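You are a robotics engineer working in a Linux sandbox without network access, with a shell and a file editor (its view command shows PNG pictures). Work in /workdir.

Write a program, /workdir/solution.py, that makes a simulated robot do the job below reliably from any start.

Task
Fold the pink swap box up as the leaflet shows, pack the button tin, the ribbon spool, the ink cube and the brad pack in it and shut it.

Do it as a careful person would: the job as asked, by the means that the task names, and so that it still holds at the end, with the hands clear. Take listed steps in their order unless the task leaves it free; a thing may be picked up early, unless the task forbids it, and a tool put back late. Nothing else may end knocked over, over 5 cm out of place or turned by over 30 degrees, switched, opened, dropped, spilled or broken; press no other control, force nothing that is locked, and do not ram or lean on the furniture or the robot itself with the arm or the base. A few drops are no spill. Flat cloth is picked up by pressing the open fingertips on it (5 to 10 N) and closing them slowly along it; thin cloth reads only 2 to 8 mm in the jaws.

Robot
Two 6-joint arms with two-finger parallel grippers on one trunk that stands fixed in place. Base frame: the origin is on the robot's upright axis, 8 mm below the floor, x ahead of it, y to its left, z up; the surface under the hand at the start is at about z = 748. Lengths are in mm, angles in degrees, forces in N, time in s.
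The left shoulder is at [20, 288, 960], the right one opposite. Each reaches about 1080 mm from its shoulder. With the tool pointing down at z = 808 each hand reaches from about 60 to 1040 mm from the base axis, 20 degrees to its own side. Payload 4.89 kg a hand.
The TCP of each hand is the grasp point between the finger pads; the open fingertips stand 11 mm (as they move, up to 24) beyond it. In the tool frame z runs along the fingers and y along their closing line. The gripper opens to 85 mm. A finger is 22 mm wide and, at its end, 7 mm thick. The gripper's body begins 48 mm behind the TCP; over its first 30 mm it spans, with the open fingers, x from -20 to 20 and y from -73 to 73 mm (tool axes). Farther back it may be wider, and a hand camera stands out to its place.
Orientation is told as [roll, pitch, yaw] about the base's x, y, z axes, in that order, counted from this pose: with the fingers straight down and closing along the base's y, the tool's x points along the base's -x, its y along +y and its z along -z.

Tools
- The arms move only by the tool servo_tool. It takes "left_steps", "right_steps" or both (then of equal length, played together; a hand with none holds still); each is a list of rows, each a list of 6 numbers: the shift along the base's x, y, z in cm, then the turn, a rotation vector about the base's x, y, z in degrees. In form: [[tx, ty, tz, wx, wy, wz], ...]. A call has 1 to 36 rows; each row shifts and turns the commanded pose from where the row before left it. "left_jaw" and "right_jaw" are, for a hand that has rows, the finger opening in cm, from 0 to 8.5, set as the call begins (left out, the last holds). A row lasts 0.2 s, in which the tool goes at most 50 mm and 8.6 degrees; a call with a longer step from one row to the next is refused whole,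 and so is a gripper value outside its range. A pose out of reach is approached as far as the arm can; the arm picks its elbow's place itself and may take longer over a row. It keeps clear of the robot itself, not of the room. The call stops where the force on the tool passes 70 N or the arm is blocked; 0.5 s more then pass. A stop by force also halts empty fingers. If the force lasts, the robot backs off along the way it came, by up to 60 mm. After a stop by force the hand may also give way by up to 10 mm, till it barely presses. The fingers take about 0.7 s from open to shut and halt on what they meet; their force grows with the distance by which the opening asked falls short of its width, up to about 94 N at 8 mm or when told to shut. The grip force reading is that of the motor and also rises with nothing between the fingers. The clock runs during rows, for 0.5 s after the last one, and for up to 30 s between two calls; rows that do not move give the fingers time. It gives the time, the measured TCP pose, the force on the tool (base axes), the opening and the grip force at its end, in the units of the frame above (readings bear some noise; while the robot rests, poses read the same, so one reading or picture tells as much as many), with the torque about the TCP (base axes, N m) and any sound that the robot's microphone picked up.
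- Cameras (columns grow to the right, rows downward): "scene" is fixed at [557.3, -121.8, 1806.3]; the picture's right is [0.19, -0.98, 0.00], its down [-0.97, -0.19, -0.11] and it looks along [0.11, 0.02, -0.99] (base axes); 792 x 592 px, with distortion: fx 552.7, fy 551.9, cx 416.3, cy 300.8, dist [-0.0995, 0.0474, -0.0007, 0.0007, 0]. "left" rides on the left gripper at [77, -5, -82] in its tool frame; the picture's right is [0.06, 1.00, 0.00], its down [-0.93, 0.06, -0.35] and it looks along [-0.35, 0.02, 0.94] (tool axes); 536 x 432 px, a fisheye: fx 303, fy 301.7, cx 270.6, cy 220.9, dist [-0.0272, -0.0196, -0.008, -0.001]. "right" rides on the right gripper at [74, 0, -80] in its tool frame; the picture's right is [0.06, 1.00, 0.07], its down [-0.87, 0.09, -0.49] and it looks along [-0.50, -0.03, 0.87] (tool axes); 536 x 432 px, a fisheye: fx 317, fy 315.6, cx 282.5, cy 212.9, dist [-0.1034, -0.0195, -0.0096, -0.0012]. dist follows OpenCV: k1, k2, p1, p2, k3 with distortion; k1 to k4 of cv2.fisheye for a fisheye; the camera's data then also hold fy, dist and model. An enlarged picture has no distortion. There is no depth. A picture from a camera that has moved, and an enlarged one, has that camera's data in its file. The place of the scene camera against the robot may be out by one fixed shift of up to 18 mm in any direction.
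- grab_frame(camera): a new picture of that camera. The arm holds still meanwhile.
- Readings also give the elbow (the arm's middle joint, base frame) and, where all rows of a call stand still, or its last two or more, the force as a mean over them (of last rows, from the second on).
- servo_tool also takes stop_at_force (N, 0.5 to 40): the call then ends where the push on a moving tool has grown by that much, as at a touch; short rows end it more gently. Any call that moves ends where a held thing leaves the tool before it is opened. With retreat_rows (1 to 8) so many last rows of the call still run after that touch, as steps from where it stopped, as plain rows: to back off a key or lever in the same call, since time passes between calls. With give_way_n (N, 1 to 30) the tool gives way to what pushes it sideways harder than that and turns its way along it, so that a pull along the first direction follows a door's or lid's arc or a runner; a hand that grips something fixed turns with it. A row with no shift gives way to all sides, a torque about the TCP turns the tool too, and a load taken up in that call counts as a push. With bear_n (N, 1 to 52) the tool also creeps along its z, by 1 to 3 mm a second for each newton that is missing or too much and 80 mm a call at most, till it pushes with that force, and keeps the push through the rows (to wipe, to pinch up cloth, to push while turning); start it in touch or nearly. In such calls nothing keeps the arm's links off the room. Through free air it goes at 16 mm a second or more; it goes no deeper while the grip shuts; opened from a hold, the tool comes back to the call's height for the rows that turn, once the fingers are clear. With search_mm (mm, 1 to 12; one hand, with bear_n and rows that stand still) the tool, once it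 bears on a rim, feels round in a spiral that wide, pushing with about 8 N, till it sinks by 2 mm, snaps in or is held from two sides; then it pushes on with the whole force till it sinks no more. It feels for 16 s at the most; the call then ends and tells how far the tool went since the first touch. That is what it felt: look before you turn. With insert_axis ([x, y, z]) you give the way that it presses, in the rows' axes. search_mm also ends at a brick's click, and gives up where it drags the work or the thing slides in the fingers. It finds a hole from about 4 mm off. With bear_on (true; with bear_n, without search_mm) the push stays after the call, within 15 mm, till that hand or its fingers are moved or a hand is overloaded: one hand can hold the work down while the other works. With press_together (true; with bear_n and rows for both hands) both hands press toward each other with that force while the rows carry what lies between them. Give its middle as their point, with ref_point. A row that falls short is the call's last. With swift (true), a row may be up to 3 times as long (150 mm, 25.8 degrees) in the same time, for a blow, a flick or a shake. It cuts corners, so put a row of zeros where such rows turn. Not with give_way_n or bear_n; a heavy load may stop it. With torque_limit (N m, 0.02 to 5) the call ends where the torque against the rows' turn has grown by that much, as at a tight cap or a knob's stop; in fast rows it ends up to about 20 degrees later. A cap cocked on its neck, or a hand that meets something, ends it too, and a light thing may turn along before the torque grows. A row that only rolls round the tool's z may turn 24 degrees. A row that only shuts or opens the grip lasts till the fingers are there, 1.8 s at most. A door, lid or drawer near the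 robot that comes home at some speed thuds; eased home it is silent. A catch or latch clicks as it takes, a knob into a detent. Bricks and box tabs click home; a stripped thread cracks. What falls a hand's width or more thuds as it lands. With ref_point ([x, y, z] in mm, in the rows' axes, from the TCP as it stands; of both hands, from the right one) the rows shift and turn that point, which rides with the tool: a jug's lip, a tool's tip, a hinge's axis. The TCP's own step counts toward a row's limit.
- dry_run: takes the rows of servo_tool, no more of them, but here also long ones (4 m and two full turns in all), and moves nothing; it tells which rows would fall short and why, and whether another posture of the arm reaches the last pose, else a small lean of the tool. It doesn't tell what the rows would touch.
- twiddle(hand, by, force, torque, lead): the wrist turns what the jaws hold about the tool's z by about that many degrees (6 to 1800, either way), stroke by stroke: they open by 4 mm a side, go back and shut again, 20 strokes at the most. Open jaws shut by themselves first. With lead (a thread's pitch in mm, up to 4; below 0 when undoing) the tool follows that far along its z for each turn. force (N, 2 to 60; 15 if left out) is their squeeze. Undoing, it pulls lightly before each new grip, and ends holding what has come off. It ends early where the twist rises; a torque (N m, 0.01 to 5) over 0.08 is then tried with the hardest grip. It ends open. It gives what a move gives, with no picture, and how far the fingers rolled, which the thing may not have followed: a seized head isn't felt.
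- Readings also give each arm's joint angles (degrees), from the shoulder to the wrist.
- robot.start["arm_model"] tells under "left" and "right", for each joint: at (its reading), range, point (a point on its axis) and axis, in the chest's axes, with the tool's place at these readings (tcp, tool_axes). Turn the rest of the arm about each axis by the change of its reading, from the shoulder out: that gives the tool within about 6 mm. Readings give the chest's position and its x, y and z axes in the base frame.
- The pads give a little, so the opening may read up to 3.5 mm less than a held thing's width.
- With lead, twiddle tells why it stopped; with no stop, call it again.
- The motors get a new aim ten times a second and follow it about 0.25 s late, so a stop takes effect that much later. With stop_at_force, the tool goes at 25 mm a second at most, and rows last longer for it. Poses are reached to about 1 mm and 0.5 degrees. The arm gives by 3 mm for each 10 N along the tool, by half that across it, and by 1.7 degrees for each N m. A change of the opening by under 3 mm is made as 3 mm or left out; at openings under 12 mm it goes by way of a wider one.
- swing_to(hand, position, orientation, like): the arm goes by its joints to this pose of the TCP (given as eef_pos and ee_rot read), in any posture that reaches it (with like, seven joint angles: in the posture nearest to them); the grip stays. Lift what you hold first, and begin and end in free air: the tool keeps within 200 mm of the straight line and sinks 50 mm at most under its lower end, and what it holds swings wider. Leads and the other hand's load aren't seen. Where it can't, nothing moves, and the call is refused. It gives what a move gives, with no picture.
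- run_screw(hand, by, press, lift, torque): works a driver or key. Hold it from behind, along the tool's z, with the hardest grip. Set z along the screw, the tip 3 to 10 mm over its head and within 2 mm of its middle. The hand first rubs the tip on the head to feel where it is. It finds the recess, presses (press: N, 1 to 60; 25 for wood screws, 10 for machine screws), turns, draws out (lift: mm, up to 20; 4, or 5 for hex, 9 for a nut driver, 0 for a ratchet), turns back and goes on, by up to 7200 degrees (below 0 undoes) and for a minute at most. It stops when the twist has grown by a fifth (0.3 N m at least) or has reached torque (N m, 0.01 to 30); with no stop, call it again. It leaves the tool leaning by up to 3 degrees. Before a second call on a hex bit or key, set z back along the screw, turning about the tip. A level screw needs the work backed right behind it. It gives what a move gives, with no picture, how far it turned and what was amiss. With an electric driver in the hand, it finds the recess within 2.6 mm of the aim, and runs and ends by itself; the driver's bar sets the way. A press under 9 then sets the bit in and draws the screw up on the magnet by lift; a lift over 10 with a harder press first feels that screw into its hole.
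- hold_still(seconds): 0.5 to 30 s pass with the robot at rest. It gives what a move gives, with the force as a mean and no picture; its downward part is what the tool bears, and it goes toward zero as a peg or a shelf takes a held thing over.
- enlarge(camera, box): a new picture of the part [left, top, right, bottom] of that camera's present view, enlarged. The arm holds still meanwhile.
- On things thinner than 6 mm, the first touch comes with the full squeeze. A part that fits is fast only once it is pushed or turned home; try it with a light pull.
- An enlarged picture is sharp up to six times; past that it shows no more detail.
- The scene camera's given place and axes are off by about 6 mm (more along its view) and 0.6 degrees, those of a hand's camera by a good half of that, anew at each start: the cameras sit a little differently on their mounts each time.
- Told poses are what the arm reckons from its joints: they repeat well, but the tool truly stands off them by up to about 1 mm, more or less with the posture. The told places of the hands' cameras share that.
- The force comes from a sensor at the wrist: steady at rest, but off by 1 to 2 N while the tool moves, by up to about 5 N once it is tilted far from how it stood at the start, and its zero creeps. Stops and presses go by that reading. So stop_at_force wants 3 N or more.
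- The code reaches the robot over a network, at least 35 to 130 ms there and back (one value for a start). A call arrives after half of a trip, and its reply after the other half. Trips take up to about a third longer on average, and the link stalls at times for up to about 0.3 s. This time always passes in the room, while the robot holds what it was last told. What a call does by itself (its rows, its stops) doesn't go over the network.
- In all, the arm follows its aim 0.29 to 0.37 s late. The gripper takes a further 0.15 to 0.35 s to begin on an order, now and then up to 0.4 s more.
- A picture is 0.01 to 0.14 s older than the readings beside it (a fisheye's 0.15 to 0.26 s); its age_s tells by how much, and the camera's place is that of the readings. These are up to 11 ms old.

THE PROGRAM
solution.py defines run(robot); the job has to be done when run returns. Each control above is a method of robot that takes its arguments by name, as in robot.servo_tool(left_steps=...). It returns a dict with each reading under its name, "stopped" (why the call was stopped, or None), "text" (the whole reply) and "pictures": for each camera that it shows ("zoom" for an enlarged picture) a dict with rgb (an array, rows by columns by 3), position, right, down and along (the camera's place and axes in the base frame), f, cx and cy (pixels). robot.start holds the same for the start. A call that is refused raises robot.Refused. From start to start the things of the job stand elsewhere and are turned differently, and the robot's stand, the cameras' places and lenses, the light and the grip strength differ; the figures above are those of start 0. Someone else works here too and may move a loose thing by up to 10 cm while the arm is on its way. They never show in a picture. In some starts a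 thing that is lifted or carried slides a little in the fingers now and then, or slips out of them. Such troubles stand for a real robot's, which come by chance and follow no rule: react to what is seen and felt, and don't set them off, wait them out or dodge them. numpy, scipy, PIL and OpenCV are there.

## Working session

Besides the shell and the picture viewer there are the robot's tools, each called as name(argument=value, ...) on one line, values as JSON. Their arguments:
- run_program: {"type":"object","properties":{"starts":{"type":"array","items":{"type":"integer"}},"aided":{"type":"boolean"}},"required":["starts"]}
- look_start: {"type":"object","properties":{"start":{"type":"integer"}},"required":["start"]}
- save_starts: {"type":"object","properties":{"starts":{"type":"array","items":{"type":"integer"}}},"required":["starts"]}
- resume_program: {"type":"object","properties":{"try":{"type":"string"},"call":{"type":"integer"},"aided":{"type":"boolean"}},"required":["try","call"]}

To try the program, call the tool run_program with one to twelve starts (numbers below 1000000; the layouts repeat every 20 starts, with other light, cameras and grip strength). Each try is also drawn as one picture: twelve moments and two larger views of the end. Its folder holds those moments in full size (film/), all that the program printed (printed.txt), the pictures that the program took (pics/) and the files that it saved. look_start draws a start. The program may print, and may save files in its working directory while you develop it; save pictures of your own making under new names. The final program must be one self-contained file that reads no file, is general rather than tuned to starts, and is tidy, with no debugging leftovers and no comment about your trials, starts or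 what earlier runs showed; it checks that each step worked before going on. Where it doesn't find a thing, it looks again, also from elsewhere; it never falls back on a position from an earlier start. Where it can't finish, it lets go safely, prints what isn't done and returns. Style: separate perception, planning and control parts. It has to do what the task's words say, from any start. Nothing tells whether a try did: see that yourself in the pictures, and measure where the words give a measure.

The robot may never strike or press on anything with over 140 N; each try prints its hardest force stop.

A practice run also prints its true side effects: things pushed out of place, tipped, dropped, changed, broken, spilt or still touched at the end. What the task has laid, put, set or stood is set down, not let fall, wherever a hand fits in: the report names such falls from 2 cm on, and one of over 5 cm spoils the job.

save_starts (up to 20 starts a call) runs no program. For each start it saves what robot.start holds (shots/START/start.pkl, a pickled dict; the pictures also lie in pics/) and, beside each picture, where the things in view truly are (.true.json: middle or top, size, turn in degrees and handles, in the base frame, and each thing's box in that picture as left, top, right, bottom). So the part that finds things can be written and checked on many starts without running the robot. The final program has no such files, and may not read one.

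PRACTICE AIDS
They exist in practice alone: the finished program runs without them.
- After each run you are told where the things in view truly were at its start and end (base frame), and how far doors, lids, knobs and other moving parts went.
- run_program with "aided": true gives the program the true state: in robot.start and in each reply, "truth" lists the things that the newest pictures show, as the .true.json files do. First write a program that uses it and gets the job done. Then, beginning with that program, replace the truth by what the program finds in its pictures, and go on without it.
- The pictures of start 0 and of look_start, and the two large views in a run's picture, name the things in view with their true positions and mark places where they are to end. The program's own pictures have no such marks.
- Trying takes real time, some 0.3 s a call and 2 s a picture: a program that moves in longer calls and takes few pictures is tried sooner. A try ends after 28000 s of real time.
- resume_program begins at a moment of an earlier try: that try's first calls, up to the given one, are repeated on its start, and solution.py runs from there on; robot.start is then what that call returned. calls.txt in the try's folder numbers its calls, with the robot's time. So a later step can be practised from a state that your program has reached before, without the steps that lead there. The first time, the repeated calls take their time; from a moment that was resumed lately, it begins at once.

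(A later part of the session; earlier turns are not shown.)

run_program(starts=[530,531,532,533,534,535,536,537,538,539])

```text
start 530: the program ran to its end; ended at 951 s after 523 calls; force stops 0; side effects: none; picture: runs/139_start530/film.png
truly, at the start (base frame, mm): pink swap box middle [596.0, -17.0, 732.0], turned -74.0 degrees; button tin middle [644.0, -278.0, 745.0], turned 26.0 degrees; pink swap box inside top [598.0, -17.0, 733.0], turned -74.0 degrees; ribbon spool middle [657.0, -419.0, 746.0], turned -134.0 degrees; ink cube middle [597.0, -359.0, 745.0], turned 159.0 degrees; brad pack middle [688.0, -353.0, 745.0], turned -136.0 degrees; pink swap box left side middle [564.0, 95.0, 732.0], turned to 0.0 degrees (shut 90.0, open 0.0); pink swap box left front ear middle [461.0, 65.0, 732.0], turned to -0.0 degrees (shut 90.0, open 0.0); pink swap box left back ear middle [666.0, 124.0, 732.0], turned to 0.0 degrees (shut 90.0, open 0.0); pink swap box front wall middle [493.0, -47.0, 732.0], turned to -0.0 degrees (shut 90.0, open 0.0); supplies board middle [644.0, -362.0, 733.0], turned -135.0 degrees; pink swap box wall top middle [466.0, -54.0, 732.0], turned to -0.0 degrees (shut 90.0, open 0.0); pink swap box back wall middle [699.0, 12.0, 732.0], turned to -0.0 degrees (shut 90.0, open 0.0); pink swap box inner wall middle [439.0, -62.0, 732.0], turned to -0.0 degrees (shut 90.0, open 0.0); pink swap box right side middle [628.0, -130.0, 732.0], turned to 0.0 degrees (shut 90.0, open 0.0); pink swap box right front ear middle [524.0, -159.0, 732.0], turned to -0.0 degrees (shut 90.0, open 0.0)
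truly, at the end (base frame, mm): pink swap box middle [544.0, -15.0, 732.0], turned -60.0 degrees; button tin middle [509.0, -2.0, 742.0], turned 19.0 degrees; pink swap box inside top [545.0, -14.0, 733.0], turned -60.0 degrees; ribbon spool middle [560.0, 30.0, 744.0], turned -134.0 degrees; ink cube middle [535.0, -61.0, 743.0], turned 120.0 degrees; brad pack middle [594.0, -27.0, 743.0], turned -150.0 degrees; pink swap box wall top middle [476.0, -54.0, 782.0], turned to 93.9 degrees (shut 90.0, open 0.0); pink swap box right front ear middle [507.0, -108.0, 757.0], turned to 89.6 degrees (shut 90.0, open 0.0); pink swap box left side middle [498.0, 64.0, 757.0], turned to 90.1 degrees (shut 90.0, open 0.0); pink swap box left lid wing middle [505.0, 61.0, 760.0], turned to 96.0 degrees (shut 90.0, open 0.0); pink swap box front wall middle [473.0, -56.0, 757.0], turned to 89.5 degrees (shut 90.0, open 0.0); pink swap box inner wall middle [479.0, -52.0, 757.0], turned to 85.3 degrees (shut 90.0, open 0.0); pink swap box lid flap middle [483.0, -50.0, 755.0], turned to 85.1 degrees (shut 90.0, open 0.0); pink swap box left back ear middle [580.0, 79.0, 757.0], turned to 89.5 degrees (shut 90.0, open 0.0); pink swap box lid middle [550.0, -11.0, 779.0], turned to 94.6 degrees (shut 90.0, open 0.0); pink swap box right side middle [590.0, -94.0, 757.0], turned to 90.1 degrees (shut 90.0, open 0.0)
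truly, parts that move: pink swap box left side turns from 90 (shut) to 0 (open) degrees: 0 at the start, 0 to 158.9 on the way, 90.1 at the end; pink swap box left front ear turns from 90 (shut) to 0 (open) degrees: -0 at the start, -72.3 to 148.1 on the way, 89.6 at the end; pink swap box left back ear turns from 90 (shut) to 0 (open) degrees: 0 at the start, -72.3 to 153.2 on the way, 89.5 at the end; pink swap box front wall turns from 90 (shut) to 0 (open) degrees: -0 at the start, -0 to 90.5 on the way, 89.5 at the end; pink swap box wall top turns from 90 (shut) to 0 (open) degrees: -0 at the start, -0 to 98.4 on the way, 93.9 at the end; pink swap box back wall turns from 90 (shut) to 0 (open) degrees: -0 at the start, -0.3 to 90.5 on the way, 87.6 at the end; pink swap box inner wall turns from 90 (shut) to 0 (open) degrees: -0 at the start, -0 to 109.1 on the way, 85.3 at the end; pink swap box right side turns from 90 (shut) to 0 (open) degrees: 0 at the start, 0 to 159.3 on the way, 90.1 at the end
The box is folded, packed and shut.

start 531: the program ran to its end; ended at 840 s after 447 calls; force stops 0; side effects: none; picture: runs/139_start531/film.png
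truly, at the start (base frame, mm): pink swap box middle [519.0, -1.0, 741.0], turned -144.0 degrees; button tin middle [454.0, -421.0, 756.0], turned 32.0 degrees; pink swap box inside top [520.0, -3.0, 743.0], turned -144.0 degrees; ribbon spool middle [414.0, -314.0, 757.0], turned -10.0 degrees; ink cube middle [474.0, -344.0, 756.0], turned 52.0 degrees; brad pack middle [390.0, -367.0, 755.0], turned -16.0 degrees; pink swap box left back ear middle [675.0, -20.0, 741.0], turned to 0.0 degrees (shut 90.0, open 0.0); pink swap box left side middle [614.0, 67.0, 741.0], turned to 0.0 degrees (shut 90.0, open 0.0); pink swap box back wall middle [581.0, -88.0, 741.0], turned to -0.0 degrees (shut 90.0, open 0.0); pink swap box left lid wing middle [728.0, -111.0, 741.0], turned to 0.0 degrees (shut 90.0, open 0.0); pink swap box left front ear middle [551.0, 154.0, 741.0], turned to -0.0 degrees (shut 90.0, open 0.0); pink swap box lid middle [640.0, -171.0, 741.0], turned to 0.0 degrees (shut 90.0, open 0.0); pink swap box front wall middle [457.0, 86.0, 741.0], turned to -0.0 degrees (shut 90.0, open 0.0); pink swap box wall top middle [440.0, 109.0, 741.0], turned to -0.0 degrees (shut 90.0, open 0.0); supplies board middle [432.0, -366.0, 743.0], turned 52.0 degrees; pink swap box right back ear middle [486.0, -155.0, 741.0], turned to 0.0 degrees (shut 90.0, open 0.0)
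truly, at the end (base frame, mm): pink swap box middle [527.0, -2.0, 741.0], turned -159.0 degrees; button tin middle [544.0, 30.0, 752.0], turned 23.0 degrees; pink swap box inside top [527.0, -3.0, 743.0], turned -159.0 degrees; ribbon spool middle [570.0, -27.0, 753.0], turned 10.0 degrees; ink cube middle [485.0, 14.0, 752.0], turned 21.0 degrees; brad pack middle [507.0, -49.0, 752.0], turned -69.0 degrees; pink swap box wall top middle [499.0, 72.0, 791.0], turned to 92.1 degrees (shut 90.0, open 0.0); pink swap box right back ear middle [496.0, -97.0, 766.0], turned to 89.5 degrees (shut 90.0, open 0.0); pink swap box front wall middle [497.0, 75.0, 766.0], turned to 89.4 degrees (shut 90.0, open 0.0); pink swap box inner wall middle [500.0, 68.0, 766.0], turned to 87.0 degrees (shut 90.0, open 0.0); pink swap box right lid wing middle [449.0, -36.0, 769.0], turned to 95.4 degrees (shut 90.0, open 0.0); pink swap box lid flap middle [502.0, 64.0, 765.0], turned to 85.2 degrees (shut 90.0, open 0.0); pink swap box right side middle [442.0, -34.0, 766.0], turned to 91.4 degrees (shut 90.0, open 0.0); pink swap box lid middle [529.0, -8.0, 788.0], turned to 94.5 degrees (shut 90.0, open 0.0); pink swap box back wall middle [556.0, -79.0, 766.0], turned to 87.6 degrees (shut 90.0, open 0.0); pink swap box left back ear middle [614.0, -52.0, 766.0], turned to 89.5 degrees (shut 90.0, open 0.0)
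truly, parts that move: pink swap box left back ear turns from 90 (shut) to 0 (open) degrees: 0 at the start, -73.3 to 149.6 on the way, 89.5 at the end; pink swap box left side turns from 90 (shut) to 0 (open) degrees: 0 at the start, 0 to 159.3 on the way, 90.6 at the end; pink swap box back wall turns from 90 (shut) to 0 (open) degrees: -0 at the start, -0.3 to 89.2 on the way, 87.6 at the end; pink swap box left lid wing turns from 90 (shut) to 0 (open) degrees: 0 at the start, 0 to 164.7 on the way, 95.8 at the end; pink swap box left front ear turns from 90 (shut) to 0 (open) degrees: -0 at the start, -73.3 to 149 on the way, 89.6 at the end; pink swap box lid turns from 90 (shut) to 0 (open) degrees: 0 at the start, 0 to 94.5 on the way, 94.5 at the end; pink swap box front wall turns from 90 (shut) to 0 (open) degrees: -0 at the start, -0 to 90.5 on the way, 89.4 at the end; pink swap box wall top turns from 90 (shut) to 0 (open) degrees: -0 at the start, -0 to 97.7 on the way, 92.1 at the end
The box is folded, packed and shut.

start 532: the program ran to its end; ended at 807 s after 439 calls; force stops 0; side effects: none; picture: runs/139_start532/film.png
truly, at the start (base frame, mm): pink swap box middle [610.0, -37.0, 743.0], turned -87.0 degrees; button tin middle [682.0, -399.0, 756.0], turned -26.0 degrees; pink swap box inside top [612.0, -37.0, 744.0], turned -87.0 degrees; ribbon spool middle [803.0, -363.0, 757.0], turned 121.0 degrees; ink cube middle [704.0, -343.0, 757.0], turned -49.0 degrees; brad pack middle [735.0, -432.0, 756.0], turned -123.0 degrees; pink swap box left side middle [604.0, 80.0, 743.0], turned to 0.0 degrees (shut 90.0, open 0.0); pink swap box left front ear middle [496.0, 73.0, 743.0], turned to -0.0 degrees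 (shut 90.0, open 0.0); pink swap box front wall middle [504.0, -43.0, 743.0], turned to -0.0 degrees (shut 90.0, open 0.0); pink swap box left back ear middle [710.0, 86.0, 743.0], turned to 0.0 degrees (shut 90.0, open 0.0); pink swap box back wall middle [717.0, -31.0, 743.0], turned to -0.0 degrees (shut 90.0, open 0.0); pink swap box wall top middle [475.0, -44.0, 743.0], turned to -0.0 degrees (shut 90.0, open 0.0); pink swap box inner wall middle [448.0, -46.0, 743.0], turned to -0.0 degrees (shut 90.0, open 0.0); pink swap box right side middle [617.0, -153.0, 743.0], turned to 0.0 degrees (shut 90.0, open 0.0); pink swap box right front ear middle [510.0, -159.0, 743.0], turned to -0.0 degrees (shut 90.0, open 0.0); pink swap box right back ear middle [723.0, -147.0, 743.0], turned to 0.0 degrees (shut 90.0, open 0.0)
truly, at the end (base frame, mm): pink swap box middle [586.0, -122.0, 743.0], turned 154.0 degrees; button tin middle [620.0, -112.0, 753.0], turned 127.0 degrees; pink swap box inside top [585.0, -123.0, 744.0], turned 154.0 degrees; ribbon spool middle [595.0, -171.0, 755.0], turned 125.0 degrees; ink cube middle [564.0, -85.0, 754.0], turned -27.0 degrees; brad pack middle [536.0, -142.0, 753.0], turned -117.0 degrees; pink swap box right back ear middle [494.0, -164.0, 768.0], turned to 89.5 degrees (shut 90.0, open 0.0); pink swap box right front ear middle [565.0, -24.0, 768.0], turned to 89.6 degrees (shut 90.0, open 0.0); pink swap box back wall middle [549.0, -195.0, 768.0], turned to 88.0 degrees (shut 90.0, open 0.0); pink swap box wall top middle [621.0, -51.0, 793.0], turned to 93.9 degrees (shut 90.0, open 0.0); pink swap box right side middle [504.0, -81.0, 768.0], turned to 90.2 degrees (shut 90.0, open 0.0); pink swap box right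 lid wing middle [508.0, -88.0, 770.0], turned to 97.1 degrees (shut 90.0, open 0.0); pink swap box lid middle [583.0, -128.0, 790.0], turned to 94.4 degrees (shut 90.0, open 0.0); pink swap box front wall middle [622.0, -48.0, 768.0], turned to 89.5 degrees (shut 90.0, open 0.0); pink swap box left back ear middle [607.0, -220.0, 768.0], turned to 89.5 degrees (shut 90.0, open 0.0); pink swap box inner wall middle [619.0, -55.0, 768.0], turned to 85.3 degrees (shut 90.0, open 0.0)
truly, parts that move: pink swap box left side turns from 90 (shut) to 0 (open) degrees: 0 at the start, 0 to 160.3 on the way, 90.5 at the end; pink swap box left front ear turns from 90 (shut) to 0 (open) degrees: -0 at the start, -76.6 to 147.9 on the way, 89.6 at the end; pink swap box front wall turns from 90 (shut) to 0 (open) degrees: -0 at the start, -0 to 90.5 on the way, 89.5 at the end; pink swap box left back ear turns from 90 (shut) to 0 (open) degrees: 0 at the start, -76.5 to 151 on the way, 89.5 at the end; pink swap box back wall turns from 90 (shut) to 0 (open) degrees: -0 at the start, -0.2 to 90.5 on the way, 88 at the end; pink swap box wall top turns from 90 (shut) to 0 (open) degrees: -0 at the start, -0 to 98.4 on the way, 93.9 at the end; pink swap box inner wall turns from 90 (shut) to 0 (open) degrees: -0 at the start, -0.3 to 109.8 on the way, 85.3 at the end; pink swap box right side turns from 90 (shut) to 0 (open) degrees: 0 at the start, 0 to 159.5 on the way, 90.2 at the end
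The box is folded, packed and shut.

start 533: the program ran to its end; ended at 853 s after 503 calls; force stops 0; side effects: none; picture: runs/139_start533/film.png
truly, at the start (base frame, mm): pink swap box middle [486.0, 154.0, 751.0], turned -81.0 degrees; button tin middle [634.0, -194.0, 765.0], turned 137.0 degrees; pink swap box inside top [488.0, 154.0, 753.0], turned -81.0 degrees; ribbon spool middle [616.0, -89.0, 766.0], turned 23.0 degrees; ink cube middle [666.0, -134.0, 765.0], turned 141.0 degrees; brad pack middle [576.0, -155.0, 765.0], turned -14.0 degrees; pink swap box left back ear middle [573.0, 285.0, 751.0], turned to 0.0 degrees (shut 90.0, open 0.0); pink swap box back wall middle [592.0, 170.0, 751.0], turned to -0.0 degrees (shut 90.0, open 0.0); pink swap box left side middle [468.0, 269.0, 751.0], turned to 0.0 degrees (shut 90.0, open 0.0); pink swap box left lid wing middle [679.0, 292.0, 751.0], turned to 0.0 degrees (shut 90.0, open 0.0); pink swap box lid middle [692.0, 186.0, 751.0], turned to 0.0 degrees (shut 90.0, open 0.0); pink swap box right back ear middle [609.0, 55.0, 751.0], turned to 0.0 degrees (shut 90.0, open 0.0); pink swap box left front ear middle [362.0, 252.0, 751.0], turned to -0.0 degrees (shut 90.0, open 0.0); pink swap box front wall middle [381.0, 137.0, 751.0], turned to -0.0 degrees (shut 90.0, open 0.0); pink swap box right side middle [504.0, 39.0, 751.0], turned to 0.0 degrees (shut 90.0, open 0.0); pink swap box right lid wing middle [712.0, 82.0, 751.0], turned to 0.0 degrees (shut 90.0, open 0.0)
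truly, at the end (base frame, mm): pink swap box middle [504.0, 125.0, 751.0], turned -79.0 degrees; button tin middle [466.0, 145.0, 762.0], turned 148.0 degrees; pink swap box inside top [506.0, 126.0, 753.0], turned -79.0 degrees; ribbon spool middle [529.0, 161.0, 763.0], turned 36.0 degrees; ink cube middle [475.0, 84.0, 762.0], turned 102.0 degrees; brad pack middle [541.0, 96.0, 762.0], turned 12.0 degrees; pink swap box right front ear middle [439.0, 49.0, 776.0], turned to 89.6 degrees (shut 90.0, open 0.0); pink swap box wall top middle [427.0, 110.0, 801.0], turned to 89.7 degrees (shut 90.0, open 0.0); pink swap box left side middle [486.0, 215.0, 776.0], turned to 90.2 degrees (shut 90.0, open 0.0); pink swap box left lid wing middle [492.0, 209.0, 779.0], turned to 96.3 degrees (shut 90.0, open 0.0); pink swap box right side middle [522.0, 35.0, 776.0], turned to 90.0 degrees (shut 90.0, open 0.0); pink swap box right lid wing middle [525.0, 43.0, 779.0], turned to 96.5 degrees (shut 90.0, open 0.0); pink swap box front wall middle [424.0, 109.0, 776.0], turned to 89.4 degrees (shut 90.0, open 0.0); pink swap box inner wall middle [431.0, 111.0, 777.0], turned to 89.5 degrees (shut 90.0, open 0.0); pink swap box lid flap middle [435.0, 112.0, 775.0], turned to 85.2 degrees (shut 90.0, open 0.0); pink swap box lid middle [511.0, 127.0, 798.0], turned to 94.5 degrees (shut 90.0, open 0.0)
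truly, parts that move: pink swap box left back ear turns from 90 (shut) to 0 (open) degrees: 0 at the start, -74 to 151.6 on the way, 89.5 at the end; pink swap box back wall turns from 90 (shut) to 0 (open) degrees: -0 at the start, -0.3 to 90.5 on the way, 87.6 at the end; pink swap box left side turns from 90 (shut) to 0 (open) degrees: 0 at the start, 0 to 159.5 on the way, 90.2 at the end; pink swap box left lid wing turns from 90 (shut) to 0 (open) degrees: 0 at the start, 0 to 165.5 on the way, 96.3 at the end; pink swap box lid turns from 90 (shut) to 0 (open) degrees: 0 at the start, 0 to 94.5 on the way, 94.5 at the end; pink swap box right back ear turns from 90 (shut) to 0 (open) degrees: 0 at the start, -72.7 to 154.7 on the way, 89.5 at the end; pink swap box left front ear turns from 90 (shut) to 0 (open) degrees: -0 at the start, -74 to 154.2 on the way, 89.6 at the end; pink swap box front wall turns from 90 (shut) to 0 (open) degrees: -0 at the start, -0 to 90.5 on the way, 89.4 at the end
The box is folded, packed and shut.

start 534: the program ran to its end; ended at 895 s after 499 calls; force stops 0; side effects: ribbon spool was let fall 5 cm into its place; picture: runs/139_start534/film.png
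truly, at the start (base frame, mm): pink swap box middle [503.0, -179.0, 750.0], turned -55.0 degrees; button tin middle [374.0, -430.0, 765.0], turned 73.0 degrees; pink swap box inside top [505.0, -178.0, 752.0], turned -55.0 degrees; ribbon spool middle [415.0, -574.0, 765.0], turned -76.0 degrees; ink cube middle [342.0, -563.0, 765.0], turned 160.0 degrees; brad pack middle [440.0, -466.0, 764.0], turned 127.0 degrees; pink swap box left back ear middle [525.0, -23.0, 750.0], turned to 0.0 degrees (shut 90.0, open 0.0); pink swap box left lid wing middle [617.0, 28.0, 750.0], turned to 0.0 degrees (shut 90.0, open 0.0); pink swap box back wall middle [591.0, -118.0, 750.0], turned to -0.0 degrees (shut 90.0, open 0.0); pink swap box lid middle [675.0, -61.0, 750.0], turned to 0.0 degrees (shut 90.0, open 0.0); supplies board middle [405.0, -509.0, 752.0], turned -108.0 degrees; pink swap box left side middle [437.0, -83.0, 750.0], turned to 0.0 degrees (shut 90.0, open 0.0); pink swap box lid flap middle [755.0, -6.0, 750.0], turned to 0.0 degrees (shut 90.0, open 0.0); pink swap box right front ear middle [481.0, -336.0, 750.0], turned to -0.0 degrees (shut 90.0, open 0.0); pink swap box right lid wing middle [738.0, -147.0, 750.0], turned to 0.0 degrees (shut 90.0, open 0.0); pink swap box right back ear middle [657.0, -215.0, 750.0], turned to 0.0 degrees (shut 90.0, open 0.0)
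truly, at the end (base frame, mm): pink swap box middle [554.0, -165.0, 750.0], turned -147.0 degrees; button tin middle [563.0, -125.0, 762.0], turned 45.0 degrees; pink swap box inside top [555.0, -166.0, 752.0], turned -147.0 degrees; ribbon spool middle [594.0, -179.0, 762.0], turned -64.0 degrees; ink cube middle [507.0, -160.0, 762.0], turned 123.0 degrees; brad pack middle [542.0, -214.0, 761.0], turned 123.0 degrees; pink swap box wall top middle [512.0, -99.0, 800.0], turned to 92.3 degrees (shut 90.0, open 0.0); pink swap box right lid wing middle [485.0, -215.0, 778.0], turned to 95.2 degrees (shut 90.0, open 0.0); pink swap box right side middle [478.0, -215.0, 776.0], turned to 90.3 degrees (shut 90.0, open 0.0); pink swap box front wall middle [510.0, -96.0, 776.0], turned to 89.4 degrees (shut 90.0, open 0.0); pink swap box inner wall middle [514.0, -102.0, 776.0], turned to 86.9 degrees (shut 90.0, open 0.0); pink swap box lid flap middle [516.0, -106.0, 774.0], turned to 85.2 degrees (shut 90.0, open 0.0); pink swap box right back ear middle [544.0, -265.0, 775.0], turned to 89.5 degrees (shut 90.0, open 0.0); pink swap box lid middle [558.0, -171.0, 797.0], turned to 94.5 degrees (shut 90.0, open 0.0); pink swap box back wall middle [599.0, -234.0, 776.0], turned to 87.6 degrees (shut 90.0, open 0.0); pink swap box left lid wing middle [628.0, -123.0, 778.0], turned to 97.0 degrees (shut 90.0, open 0.0)
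truly, parts that move: pink swap box left back ear turns from 90 (shut) to 0 (open) degrees: 0 at the start, -73.1 to 151.8 on the way, 89.5 at the end; pink swap box left lid wing turns from 90 (shut) to 0 (open) degrees: 0 at the start, 0 to 166 on the way, 97 at the end; pink swap box back wall turns from 90 (shut) to 0 (open) degrees: -0 at the start, -0.2 to 90.5 on the way, 87.6 at the end; pink swap box lid turns from 90 (shut) to 0 (open) degrees: 0 at the start, 0 to 94.5 on the way, 94.5 at the end; pink swap box left side turns from 90 (shut) to 0 (open) degrees: 0 at the start, 0 to 159.2 on the way, 90 at the end; pink swap box lid flap turns from 90 (shut) to 0 (open) degrees: 0 at the start, -1.2 to 116.3 on the way, 85.2 at the end; pink swap box right front ear turns from 90 (shut) to 0 (open) degrees: -0 at the start, -73.8 to 148.4 on the way, 89.6 at the end; pink swap box right lid wing turns from 90 (shut) to 0 (open) degrees: 0 at the start, 0 to 162.8 on the way, 95.2 at the end
The box is folded, packed and shut.

start 535: the program ran to its end; ended at 780 s after 434 calls; force stops 0; side effects: none; picture: runs/139_start535/film.png
truly, at the start (base frame, mm): pink swap box middle [671.0, 24.0, 739.0], turned 20.0 degrees; button tin middle [696.0, -286.0, 753.0], turned 78.0 degrees; pink swap box inside top [670.0, 26.0, 740.0], turned 20.0 degrees; ribbon spool middle [559.0, -368.0, 753.0], turned 149.0 degrees; ink cube middle [594.0, -253.0, 753.0], turned -5.0 degrees; brad pack middle [646.0, -361.0, 752.0], turned -37.0 degrees; supplies board middle [628.0, -326.0, 740.0], turned 166.0 degrees; pink swap box left side middle [561.0, -15.0, 739.0], turned to 0.0 degrees (shut 90.0, open 0.0); pink swap box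 left back ear middle [526.0, 85.0, 739.0], turned to 0.0 degrees (shut 90.0, open 0.0); pink swap box back wall middle [635.0, 125.0, 739.0], turned to -0.0 degrees (shut 90.0, open 0.0); pink swap box left front ear middle [597.0, -116.0, 739.0], turned to -0.0 degrees (shut 90.0, open 0.0); pink swap box left lid wing middle [500.0, 188.0, 739.0], turned to 0.0 degrees (shut 90.0, open 0.0); pink swap box front wall middle [707.0, -76.0, 739.0], turned to -0.0 degrees (shut 90.0, open 0.0); pink swap box lid middle [601.0, 220.0, 739.0], turned to 0.0 degrees (shut 90.0, open 0.0); pink swap box wall top middle [716.0, -103.0, 739.0], turned to -0.0 degrees (shut 90.0, open 0.0); pink swap box right side middle [781.0, 63.0, 739.0], turned to 0.0 degrees (shut 90.0, open 0.0)
truly, at the end (base frame, mm): pink swap box middle [679.0, 38.0, 739.0], turned -27.0 degrees; button tin middle [642.0, 26.0, 750.0], turned 81.0 degrees; pink swap box inside top [680.0, 39.0, 740.0], turned -27.0 degrees; ribbon spool middle [669.0, 84.0, 750.0], turned 152.0 degrees; ink cube middle [697.0, -7.0, 750.0], turned -27.0 degrees; brad pack middle [730.0, 56.0, 749.0], turned -117.0 degrees; pink swap box wall top middle [643.0, -32.0, 789.0], turned to 91.5 degrees (shut 90.0, open 0.0); pink swap box left lid wing middle [605.0, 81.0, 766.0], turned to 94.6 degrees (shut 90.0, open 0.0); pink swap box left side middle [598.0, 79.0, 764.0], turned to 91.4 degrees (shut 90.0, open 0.0); pink swap box front wall middle [642.0, -35.0, 764.0], turned to 89.4 degrees (shut 90.0, open 0.0); pink swap box left front ear middle [589.0, -4.0, 763.0], turned to 89.6 degrees (shut 90.0, open 0.0); pink swap box inner wall middle [645.0, -29.0, 764.0], turned to 87.7 degrees (shut 90.0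, open 0.0); pink swap box left back ear middle [659.0, 136.0, 763.0], turned to 89.5 degrees (shut 90.0, open 0.0); pink swap box lid flap middle [647.0, -25.0, 762.0], turned to 85.1 degrees (shut 90.0, open 0.0); pink swap box lid middle [682.0, 44.0, 786.0], turned to 94.6 degrees (shut 90.0, open 0.0); pink swap box back wall middle [717.0, 111.0, 764.0], turned to 87.7 degrees (shut 90.0, open 0.0)
truly, parts that move: pink swap box left side turns from 90 (shut) to 0 (open) degrees: 0 at the start, 0 to 159.4 on the way, 91.4 at the end; pink swap box left back ear turns from 90 (shut) to 0 (open) degrees: 0 at the start, -73.9 to 151.5 on the way, 89.5 at the end; pink swap box back wall turns from 90 (shut) to 0 (open) degrees: -0 at the start, -2 to 90.5 on the way, 87.7 at the end; pink swap box left front ear turns from 90 (shut) to 0 (open) degrees: -0 at the start, -73.9 to 150.3 on the way, 89.6 at the end; pink swap box left lid wing turns from 90 (shut) to 0 (open) degrees: 0 at the start, 0 to 163.2 on the way, 94.6 at the end; pink swap box front wall turns from 90 (shut) to 0 (open) degrees: -0 at the start, -0 to 90.5 on the way, 89.4 at the end; pink swap box lid turns from 90 (shut) to 0 (open) degrees: 0 at the start, 0 to 94.6 on the way, 94.6 at the end; pink swap box wall top turns from 90 (shut) to 0 (open) degrees: -0 at the start, -0 to 97.7 on the way, 91.5 at the end
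The box is folded, packed and shut.

start 536: the program ran to its end; ended at 761 s after 443 calls; force stops 0; side effects: none; picture: runs/139_start536/film.png
truly, at the start (base frame, mm): pink swap box middle [544.0, -21.0, 746.0], turned 28.0 degrees; button tin middle [603.0, -308.0, 760.0], turned 95.0 degrees; pink swap box inside top [544.0, -20.0, 747.0], turned 28.0 degrees; ribbon spool middle [573.0, -399.0, 760.0], turned 170.0 degrees; ink cube middle [519.0, -333.0, 759.0], turned 42.0 degrees; brad pack middle [638.0, -360.0, 758.0], turned -157.0 degrees; pink swap box right side middle [647.0, 34.0, 746.0], turned to -0.0 degrees (shut 90.0, open 0.0); pink swap box back wall middle [493.0, 73.0, 746.0], turned to -0.0 degrees (shut 90.0, open 0.0); pink swap box front wall middle [595.0, -115.0, 746.0], turned to -0.0 degrees (shut 90.0, open 0.0); pink swap box left side middle [442.0, -77.0, 746.0], turned to 0.0 degrees (shut 90.0, open 0.0); pink swap box wall top middle [609.0, -140.0, 746.0], turned to -0.0 degrees (shut 90.0, open 0.0); pink swap box right back ear middle [596.0, 128.0, 746.0], turned to 0.0 degrees (shut 90.0, open 0.0); pink swap box right front ear middle [698.0, -60.0, 746.0], turned to -0.0 degrees (shut 90.0, open 0.0); pink swap box inner wall middle [622.0, -165.0, 746.0], turned to 0.0 degrees (shut 90.0, open 0.0); pink swap box left back ear middle [391.0, 16.0, 746.0], turned to 0.0 degrees (shut 90.0, open 0.0); pink swap box left front ear middle [493.0, -171.0, 746.0], turned to -0.0 degrees (shut 90.0, open 0.0)
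truly, at the end (base frame, mm): pink swap box middle [629.0, -7.0, 746.0], turned -32.0 degrees; button tin middle [590.0, -15.0, 757.0], turned 62.0 degrees; pink swap box inside top [630.0, -5.0, 747.0], turned -32.0 degrees; ribbon spool middle [620.0, 40.0, 758.0], turned 168.0 degrees; ink cube middle [641.0, -51.0, 756.0], turned 58.0 degrees; brad pack middle [675.0, 4.0, 756.0], turned -122.0 degrees; pink swap box wall top middle [587.0, -73.0, 796.0], turned to 93.9 degrees (shut 90.0, open 0.0); pink swap box left lid wing middle [560.0, 43.0, 773.0], turned to 96.6 degrees (shut 90.0, open 0.0); pink swap box front wall middle [585.0, -76.0, 771.0], turned to 89.5 degrees (shut 90.0, open 0.0); pink swap box left side middle [552.0, 42.0, 771.0], turned to 90.1 degrees (shut 90.0, open 0.0); pink swap box inner wall middle [589.0, -70.0, 771.0], turned to 85.3 degrees (shut 90.0, open 0.0); pink swap box left front ear middle [534.0, -40.0, 771.0], turned to 89.6 degrees (shut 90.0, open 0.0); pink swap box left back ear middle [617.0, 93.0, 771.0], turned to 89.5 degrees (shut 90.0, open 0.0); pink swap box lid flap middle [591.0, -66.0, 769.0], turned to 84.9 degrees (shut 90.0, open 0.0); pink swap box lid middle [633.0, -1.0, 792.0], turned to 94.8 degrees (shut 90.0, open 0.0); pink swap box back wall middle [673.0, 63.0, 771.0], turned to 87.7 degrees (shut 90.0, open 0.0)
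truly, parts that move: pink swap box right side turns from 90 (shut) to 0 (open) degrees: -0 at the start, -0 to 159.1 on the way, 90 at the end; pink swap box back wall turns from 90 (shut) to 0 (open) degrees: -0 at the start, -0.9 to 90.5 on the way, 87.7 at the end; pink swap box front wall turns from 90 (shut) to 0 (open) degrees: -0 at the start, -0 to 90.5 on the way, 89.5 at the end; pink swap box left side turns from 90 (shut) to 0 (open) degrees: 0 at the start, 0 to 158.8 on the way, 90.1 at the end; pink swap box wall top turns from 90 (shut) to 0 (open) degrees: -0 at the start, -0 to 98.2 on the way, 93.9 at the end; pink swap box right back ear turns from 90 (shut) to 0 (open) degrees: 0 at the start, -72.9 to 148.9 on the way, 89.5 at the end; pink swap box right front ear turns from 90 (shut) to 0 (open) degrees: -0 at the start, -73 to 146.7 on the way, 89.6 at the end; pink swap box inner wall turns from 90 (shut) to 0 (open) degrees: 0 at the start, 0 to 115.2 on the way, 85.3 at the end
The box is folded, packed and shut.

start 537: the program ran to its end; ended at 787 s after 449 calls; force stops 0; side effects: none; picture: runs/139_start537/film.png
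truly, at the start (base frame, mm): pink swap box middle [692.0, 353.0, 732.0], turned -30.0 degrees; button tin middle [935.0, 162.0, 746.0], turned 81.0 degrees; pink swap box inside top [693.0, 354.0, 733.0], turned -30.0 degrees; ribbon spool middle [813.0, 159.0, 746.0], turned -156.0 degrees; ink cube middle [865.0, 202.0, 745.0], turned -155.0 degrees; brad pack middle [885.0, 105.0, 745.0], turned 69.0 degrees; pink swap box left back ear middle [644.0, 503.0, 732.0], turned to 0.0 degrees (shut 90.0, open 0.0); pink swap box left side middle [591.0, 411.0, 732.0], turned to 0.0 degrees (shut 90.0, open 0.0); pink swap box left lid wing middle [705.0, 589.0, 732.0], turned to 0.0 degrees (shut 90.0, open 0.0); pink swap box left front ear middle [537.0, 318.0, 732.0], turned to -0.0 degrees (shut 90.0, open 0.0); pink swap box back wall middle [745.0, 445.0, 732.0], turned to -0.0 degrees (shut 90.0, open 0.0); pink swap box lid middle [796.0, 533.0, 732.0], turned to 0.0 degrees (shut 90.0, open 0.0); pink swap box inner wall middle [611.0, 211.0, 732.0], turned to -0.0 degrees (shut 90.0, open 0.0); pink swap box right front ear middle [739.0, 202.0, 732.0], turned to -0.0 degrees (shut 90.0, open 0.0); pink swap box front wall middle [639.0, 260.0, 732.0], turned to -0.0 degrees (shut 90.0, open 0.0); pink swap box wall top middle [625.0, 236.0, 732.0], turned to -0.0 degrees (shut 90.0, open 0.0)
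truly, at the end (base frame, mm): pink swap box middle [643.0, 324.0, 732.0], turned -31.0 degrees; button tin middle [606.0, 317.0, 743.0], turned 82.0 degrees; pink swap box inside top [644.0, 325.0, 733.0], turned -31.0 degrees; ribbon spool middle [634.0, 370.0, 743.0], turned -155.0 degrees; ink cube middle [658.0, 281.0, 742.0], turned -121.0 degrees; brad pack middle [691.0, 338.0, 743.0], turned 59.0 degrees; pink swap box wall top middle [603.0, 256.0, 781.0], turned to 93.1 degrees (shut 90.0, open 0.0); pink swap box left side middle [565.0, 370.0, 757.0], turned to 91.4 degrees (shut 90.0, open 0.0); pink swap box left lid wing middle [572.0, 371.0, 759.0], turned to 95.6 degrees (shut 90.0, open 0.0); pink swap box front wall middle [601.0, 253.0, 757.0], turned to 89.5 degrees (shut 90.0, open 0.0); pink swap box right front ear middle [656.0, 224.0, 756.0], turned to 89.6 degrees (shut 90.0, open 0.0); pink swap box inner wall middle [605.0, 259.0, 757.0], turned to 86.0 degrees (shut 90.0, open 0.0); pink swap box lid flap middle [607.0, 263.0, 755.0], turned to 85.1 degrees (shut 90.0, open 0.0); pink swap box lid middle [647.0, 330.0, 779.0], turned to 94.6 degrees (shut 90.0, open 0.0); pink swap box left back ear middle [629.0, 423.0, 756.0], turned to 89.5 degrees (shut 90.0, open 0.0); pink swap box right lid wing middle [719.0, 283.0, 759.0], turned to 93.3 degrees (shut 90.0, open 0.0)
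truly, parts that move: pink swap box left back ear turns from 90 (shut) to 0 (open) degrees: 0 at the start, -75.6 to 151.8 on the way, 89.5 at the end; pink swap box left side turns from 90 (shut) to 0 (open) degrees: 0 at the start, 0 to 160 on the way, 91.4 at the end; pink swap box left lid wing turns from 90 (shut) to 0 (open) degrees: 0 at the start, 0 to 163.8 on the way, 95.6 at the end; pink swap box left front ear turns from 90 (shut) to 0 (open) degrees: -0 at the start, -75.6 to 149.1 on the way, 89.6 at the end; pink swap box back wall turns from 90 (shut) to 0 (open) degrees: -0 at the start, -0.2 to 90.5 on the way, 87.6 at the end; pink swap box lid turns from 90 (shut) to 0 (open) degrees: 0 at the start, 0 to 94.6 on the way, 94.6 at the end; pink swap box inner wall turns from 90 (shut) to 0 (open) degrees: -0 at the start, -1.3 to 111.5 on the way, 86 at the end; pink swap box right front ear turns from 90 (shut) to 0 (open) degrees: -0 at the start, -71.8 to 148.7 on the way, 89.6 at the end
The box is folded, packed and shut.

start 538: the program ran to its end; ended at 778 s after 439 calls; force stops 0; side effects: none; picture: runs/139_start538/film.png
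truly, at the start (base frame, mm): pink swap box middle [780.0, 248.0, 733.0], turned 151.0 degrees; button tin middle [872.0, -94.0, 748.0], turned -65.0 degrees; pink swap box inside top [779.0, 246.0, 735.0], turned 151.0 degrees; ribbon spool middle [911.0, -198.0, 748.0], turned 164.0 degrees; ink cube middle [844.0, -146.0, 748.0], turned -33.0 degrees; brad pack middle [969.0, -108.0, 747.0], turned -52.0 degrees; pink swap box right back ear middle [626.0, 210.0, 733.0], turned to 0.0 degrees (shut 90.0, open 0.0); pink swap box right lid wing middle [585.0, 113.0, 733.0], turned to 0.0 degrees (shut 90.0, open 0.0); pink swap box lid flap middle [633.0, -20.0, 733.0], turned to 0.0 degrees (shut 90.0, open 0.0); pink swap box right side middle [677.0, 304.0, 733.0], turned to 0.0 degrees (shut 90.0, open 0.0); pink swap box back wall middle [728.0, 154.0, 733.0], turned to -0.0 degrees (shut 90.0, open 0.0); pink swap box lid middle [679.0, 65.0, 733.0], turned to 0.0 degrees (shut 90.0, open 0.0); pink swap box right front ear middle [729.0, 398.0, 733.0], turned to -0.0 degrees (shut 90.0, open 0.0); pink swap box left lid wing middle [771.0, 11.0, 733.0], turned to 0.0 degrees (shut 90.0, open 0.0)
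truly, at the end (base frame, mm): pink swap box middle [684.0, 67.0, 733.0], turned 168.0 degrees; button tin middle [719.0, 89.0, 744.0], turned -47.0 degrees; pink swap box inside top [684.0, 65.0, 735.0], turned 168.0 degrees; ribbon spool middle [707.0, 27.0, 745.0], turned 152.0 degrees; ink cube middle [654.0, 100.0, 744.0], turned -12.0 degrees; brad pack middle [642.0, 39.0, 744.0], turned -103.0 degrees; pink swap box right back ear middle [607.0, 3.0, 758.0], turned to 89.5 degrees (shut 90.0, open 0.0); pink swap box back wall middle [668.0, -14.0, 759.0], turned to 87.7 degrees (shut 90.0, open 0.0); pink swap box wall top middle [700.0, 144.0, 783.0], turned to 91.2 degrees (shut 90.0, open 0.0); pink swap box right side middle [595.0, 85.0, 759.0], turned to 91.4 degrees (shut 90.0, open 0.0); pink swap box right lid wing middle [600.0, 80.0, 761.0], turned to 95.3 degrees (shut 90.0, open 0.0); pink swap box lid middle [683.0, 60.0, 780.0], turned to 94.8 degrees (shut 90.0, open 0.0); pink swap box front wall middle [701.0, 147.0, 759.0], turned to 89.4 degrees (shut 90.0, open 0.0); pink swap box inner wall middle [700.0, 140.0, 759.0], turned to 88.0 degrees (shut 90.0, open 0.0); pink swap box lid flap middle [699.0, 136.0, 756.0], turned to 84.9 degrees (shut 90.0, open 0.0); pink swap box left back ear middle [730.0, -23.0, 758.0], turned to 89.5 degrees (shut 90.0, open 0.0)
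truly, parts that move: pink swap box right back ear turns from 90 (shut) to 0 (open) degrees: 0 at the start, -73.5 to 149.6 on the way, 89.5 at the end; pink swap box right lid wing turns from 90 (shut) to 0 (open) degrees: 0 at the start, 0 to 163.2 on the way, 95.3 at the end; pink swap box lid flap turns from 90 (shut) to 0 (open) degrees: 0 at the start, -1.2 to 115.6 on the way, 84.9 at the end; pink swap box right side turns from 90 (shut) to 0 (open) degrees: 0 at the start, 0 to 159.3 on the way, 91.4 at the end; pink swap box back wall turns from 90 (shut) to 0 (open) degrees: -0 at the start, -1.5 to 90.5 on the way, 87.7 at the end; pink swap box lid turns from 90 (shut) to 0 (open) degrees: 0 at the start, -0.8 to 94.8 on the way, 94.8 at the end; pink swap box right front ear turns from 90 (shut) to 0 (open) degrees: -0 at the start, -73.5 to 150.5 on the way, 89.6 at the end; pink swap box left lid wing turns from 90 (shut) to 0 (open) degrees: 0 at the start, 0 to 162.3 on the way, 94.7 at the end
The box is folded, packed and shut.

start 539: the program ran to its end; ended at 832 s after 450 calls; force stops 0; side effects: none; picture: runs/139_start539/film.png
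truly, at the start (base frame, mm): pink swap box middle [649.0, -106.0, 739.0], turned -126.0 degrees; button tin middle [628.0, -378.0, 753.0], turned -168.0 degrees; pink swap box inside top [650.0, -107.0, 740.0], turned -126.0 degrees; ribbon spool middle [592.0, -507.0, 754.0], turned 149.0 degrees; ink cube middle [546.0, -399.0, 753.0], turned -147.0 degrees; brad pack middle [689.0, -419.0, 752.0], turned 103.0 degrees; pink swap box wall top middle [540.0, -27.0, 739.0], turned to -0.0 degrees (shut 90.0, open 0.0); pink swap box front wall middle [563.0, -43.0, 739.0], turned to -0.0 degrees (shut 90.0, open 0.0); pink swap box inner wall middle [517.0, -10.0, 739.0], turned to -0.0 degrees (shut 90.0, open 0.0); pink swap box left front ear middle [630.0, 51.0, 739.0], turned to -0.0 degrees (shut 90.0, open 0.0); pink swap box right front ear middle [494.0, -137.0, 739.0], turned to -0.0 degrees (shut 90.0, open 0.0); pink swap box left side middle [717.0, -11.0, 739.0], turned to 0.0 degrees (shut 90.0, open 0.0); supplies board middle [624.0, -423.0, 740.0], turned -156.0 degrees; pink swap box right side middle [581.0, -201.0, 739.0], turned to 0.0 degrees (shut 90.0, open 0.0); pink swap box back wall middle [736.0, -169.0, 739.0], turned to -0.0 degrees (shut 90.0, open 0.0); pink swap box left back ear middle [803.0, -74.0, 739.0], turned to 0.0 degrees (shut 90.0, open 0.0)
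truly, at the end (base frame, mm): pink swap box middle [599.0, -74.0, 739.0], turned -126.0 degrees; button tin middle [595.0, -34.0, 750.0], turned -173.0 degrees; pink swap box inside top [601.0, -75.0, 740.0], turned -126.0 degrees; ribbon spool middle [647.0, -71.0, 751.0], turned 143.0 degrees; ink cube middle [554.0, -85.0, 750.0], turned -126.0 degrees; brad pack middle [609.0, -125.0, 749.0], turned 144.0 degrees; pink swap box wall top middle [536.0, -28.0, 789.0], turned to 93.7 degrees (shut 90.0, open 0.0); pink swap box right lid wing middle [553.0, -146.0, 767.0], turned to 96.2 degrees (shut 90.0, open 0.0); pink swap box right side middle [546.0, -148.0, 764.0], turned to 90.7 degrees (shut 90.0, open 0.0); pink swap box front wall middle [533.0, -26.0, 764.0], turned to 89.5 degrees (shut 90.0, open 0.0); pink swap box inner wall middle [539.0, -31.0, 764.0], turned to 85.5 degrees (shut 90.0, open 0.0); pink swap box lid flap middle [542.0, -33.0, 764.0], turned to 85.7 degrees (shut 90.0, open 0.0); pink swap box lid middle [605.0, -79.0, 787.0], turned to 94.1 degrees (shut 90.0, open 0.0); pink swap box right back ear middle [626.0, -172.0, 763.0], turned to 89.5 degrees (shut 90.0, open 0.0); pink swap box left lid wing middle [653.0, -8.0, 767.0], turned to 95.5 degrees (shut 90.0, open 0.0); pink swap box left side middle [653.0, 0.0, 764.0], turned to 90.5 degrees (shut 90.0, open 0.0)
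truly, parts that move: pink swap box wall top turns from 90 (shut) to 0 (open) degrees: -0 at the start, -0 to 98.6 on the way, 93.7 at the end; pink swap box front wall turns from 90 (shut) to 0 (open) degrees: -0 at the start, -0 to 90.5 on the way, 89.5 at the end; pink swap box inner wall turns from 90 (shut) to 0 (open) degrees: -0 at the start, -0 to 109.1 on the way, 85.5 at the end; pink swap box left front ear turns from 90 (shut) to 0 (open) degrees: -0 at the start, -74.8 to 148.8 on the way, 89.6 at the end; pink swap box right front ear turns from 90 (shut) to 0 (open) degrees: -0 at the start, -76.2 to 148.8 on the way, 89.6 at the end; pink swap box left side turns from 90 (shut) to 0 (open) degrees: 0 at the start, 0 to 159.7 on the way, 90.5 at the end; pink swap box right side turns from 90 (shut) to 0 (open) degrees: 0 at the start, 0 to 160.2 on the way, 90.7 at the end; pink swap box back wall turns from 90 (shut) to 0 (open) degrees: -0 at the start, -0.1 to 90.5 on the way, 87.6 at the end
The box is folded, packed and shut.
```

```bash
cd /workdir && cat > dev/pat.py <<'E'
import sys,itertools
for d in sys.argv[1:]:
    L=[l.split() for l in open(d+'/calls.txt')]
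    s=''.join(l[3][0] for l in L).replace('eee','E').replace('gg','G')
    out=''.join(str(n) if k=='s' else k*n for k,n in ((k,len(list(g))) for k,g in itertools.groupby(s)))
    print(d[-3:], out[out.index('ee')-6:])
E
python3 dev/pat.py runs/139_*; awk 'NR>335 && NR<425{printf "%s:%s%s ", $1,$2, substr($4,1,1)}' runs/139_start534/calls.txt; echo; ls runs/139_start534/pics/*.png | tail -28 | xargs -n1 basename | tr '\n' ' '; sed -n 403,420p src/30_routes.py; sed -n 336,366p src/40_plan.py
```

```text
530 1G11h3ee10h1h1ee11h1h1ee2ee6h5E2g38G4E1g2g39G5g2g23G5g2g29G5g2g17G5g1E1G17h1E
531 1G11h3ee10h1h1ee10h1h1ee2ee6h5E2g19G5g2g11G5g2g15G5g2g27G5g1E1G17h1E
532 1G11h3ee10h1h1ee11h1h1ee2ee7h5E2g21G5g2g15G5g2g17G5g2g23G5g1E1G17h1E
533 1G10h3ee10h1h1ee10h1h1ee2ee7h5E2g33G5g2g19G5g2g27G5g2g27G5g1E1G17h1E
534 E1G9h3ee10h1h1ee10h1h1ee2ee7h5E2g30G4E1g2g31G5g2g15G4E1g2g15G5g2g21G5g1E1G17h1E
535 1G11h3ee10h1h1ee10h1h1ee2ee6h5E2g23G5g2g23G5g2g19G5g2g19G5g1E1G17h1E
536 1G10h3ee10h1h1ee10h1h1ee2ee7h5E2g17G5g2g21G5g2g17G5g2g15G5g1E1G17h1E
537 1G10h3ee10h1h1ee10h1h1ee2ee7h5E2g23G5g2g29G5g2g17G5g2g2g9G5g1E1G17h1E
538 E1G9h3ee10h1h1ee10h1h1ee2ee6h5E2g21G5g2g23G5g2g23G5g2g9G5g1E1G17h1E
539 1G10h3ee10h1h1ee10h1h1ee2ee7h5E2g19G5g2g19G5g2g23G5g2g25G5g1E1G17h1E
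336:638.8s 337:639.0e 338:639.2e 339:639.4e 340:641.5s 341:641.6g 342:645.3s 343:646.9s 344:647.0g 345:650.0s 346:652.0s 347:653.2s 348:655.2s 349:656.6s 350:658.2s 351:659.9s 352:661.7s 353:663.1s 354:664.7s 355:665.9s 356:667.7s 357:669.3s 358:671.2s 359:672.8s 360:674.6s 361:675.8s 362:677.4s 363:678.6s 364:680.5s 365:681.8s 366:683.3s 367:684.5s 368:686.1s 369:687.4s 370:689.1s 371:690.3s 372:692.1s 373:693.5s 374:695.5s 375:698.9s 376:699.1g 377:699.3g 378:700.7s 379:702.1s 380:703.9s 381:705.3s 382:706.9s 383:707.0g 384:711.5s 385:713.1s 386:713.2g 387:716.0s 388:718.0s 389:719.2s 390:721.0s 391:722.4s 392:724.2s 393:725.9s 394:727.7s 395:729.1s 396:730.9s 397:732.1s 398:733.9s 399:735.3s 400:737.3s 401:743.2s 402:743.3g 403:743.5g 404:745.4s 405:747.0s 406:748.6s 407:751.2s 408:751.3e 409:751.5e 410:751.7e 411:753.8s 412:753.9g 413:758.6s 414:760.2s 415:760.4g 416:762.6s 417:764.6s 418:765.9s 419:768.0s 420:769.3s 421:771.1s 422:772.3s 423:773.9s 424:775.2s 
388_scene.png 391_right.png 424_left.png 425_right.png 431_right.png 435_right.png 451_left.png 452_right.png 458_zoom.png 459_zoom.png 460_zoom.png 462_scene.png 465_right.png 481_left.png 482_right.png 489_right.png 492_right.png 514_left.png 516_right.png 522_right.png 524_zoom.png 525_zoom.png 526_zoom.png 528_left.png 529_right.png 550_zoom.png 551_zoom.png 552_zoom.png def slot(box, name):
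    """Where a supply is to stand in the box, clear of the wings and the flap."""
    side, row = SLOTS[name]
    return box.pose @ shift(side * (52 - SUPPLIES[name].width / 2), row, CARD)


def grips(box, item):
    """Pairs of poses in which to take a supply and to set it down in its slot."""
    kind = SUPPLIES[item.name]
    turns = range(0, 360, 30 if kind.round else 90 if kind.width == kind.length else 180)
    for cant, lean, yaw, facing in itertools.product((0, 10, -10), (0, 13, -13, 26, -26), turns, (90, 270)):
        grip = touch(np.eye(4), (0, 0, 3.5 + HALF_WIDTH * abs(sin(lean))), tilt(lean), gap=kind.width)
        take = shift(*item.place) @ turn(Z, item.yaw + yaw) @ turn(X, cant) @ grip
        yield above(take, 30 * abs(sin(cant))), slot(box, item.name) @ turn(Z, facing) @ grip


    def fetch(self, box, item, others):
        """The best way to carry a supply into the box, low over whatever lies between."""
        things = np.vstack([box.raised_points()] + [item_points(other) for other in others])
        near, plan = cKDTree(things), cKDTree(things[:, :2])
        width, best = SUPPLIES[item.name].width, NO_STAGE
        fingers = [(x, side * (width / 2 + y), 12) for x in (-8, 0, 8) for y in (10, 15) for side in (-1, 1)]
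        for (take, put), hand in itertools.product(grips(box, item), HANDS):
            cost = 150 * (1 + take[2, 2]) + 6 * (hand != self.nearest(item.place))
            if AMPLE - cost <= best.score or self.arms[hand].ease([[take], [put]]).min() < 0:
                continue
            way = [take] + self.arms[hand].glide(take, put, int(np.linalg.norm((put - take)[:3, 3]) / 25) + 3)
            under = plan.query_ball_point([pose[:2, 3] for pose in way], 80.0)
            way = [above(pose, (things[k, 2] - item.place[2]).max(initial=10) + 10 + take[2, 3] - pose[2, 3])
                   for pose, k in zip(way, under)]
            high = shift(*(50 * unit(self.arms[hand].shoulder - take[:3, 3]) + 80 * Z))
            route = {"near": Leg([high @ behind(take, HOVER), behind(take, HOVER)], OPEN),
                     "take": Leg([behind(take, 30), take], width + 18),
                     "carry": Leg(way, width),
                     "put": Leg([put], width),
                     "leave": Leg([behind(put, HOVER), high @ behind(put, HOVER)], OPEN)}
            reach, space, track, sizes = self.judge(hand, route, box.place[2])
            body = 3 * (near.query(track, distance_upper_bound=120)[0] - sizes)[:, FINGER_BALLS:].min()
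            gap = 4 * (near.query(carry(take, fingers))[0].min() - 5)
            parked = self.arms[OTHER[hand]].balls([self.park(OTHER[hand], box.place[2], ASIDE)], OPEN)
            cost += np.linalg.norm(difference(take, put)[1]) / 40
            score = comfort(reach, space, body, gap, apart(*parked, track, sizes)[0]) - cost
            if score > best.score:
                best = Stage(score, hand, route, None)
        return best
```

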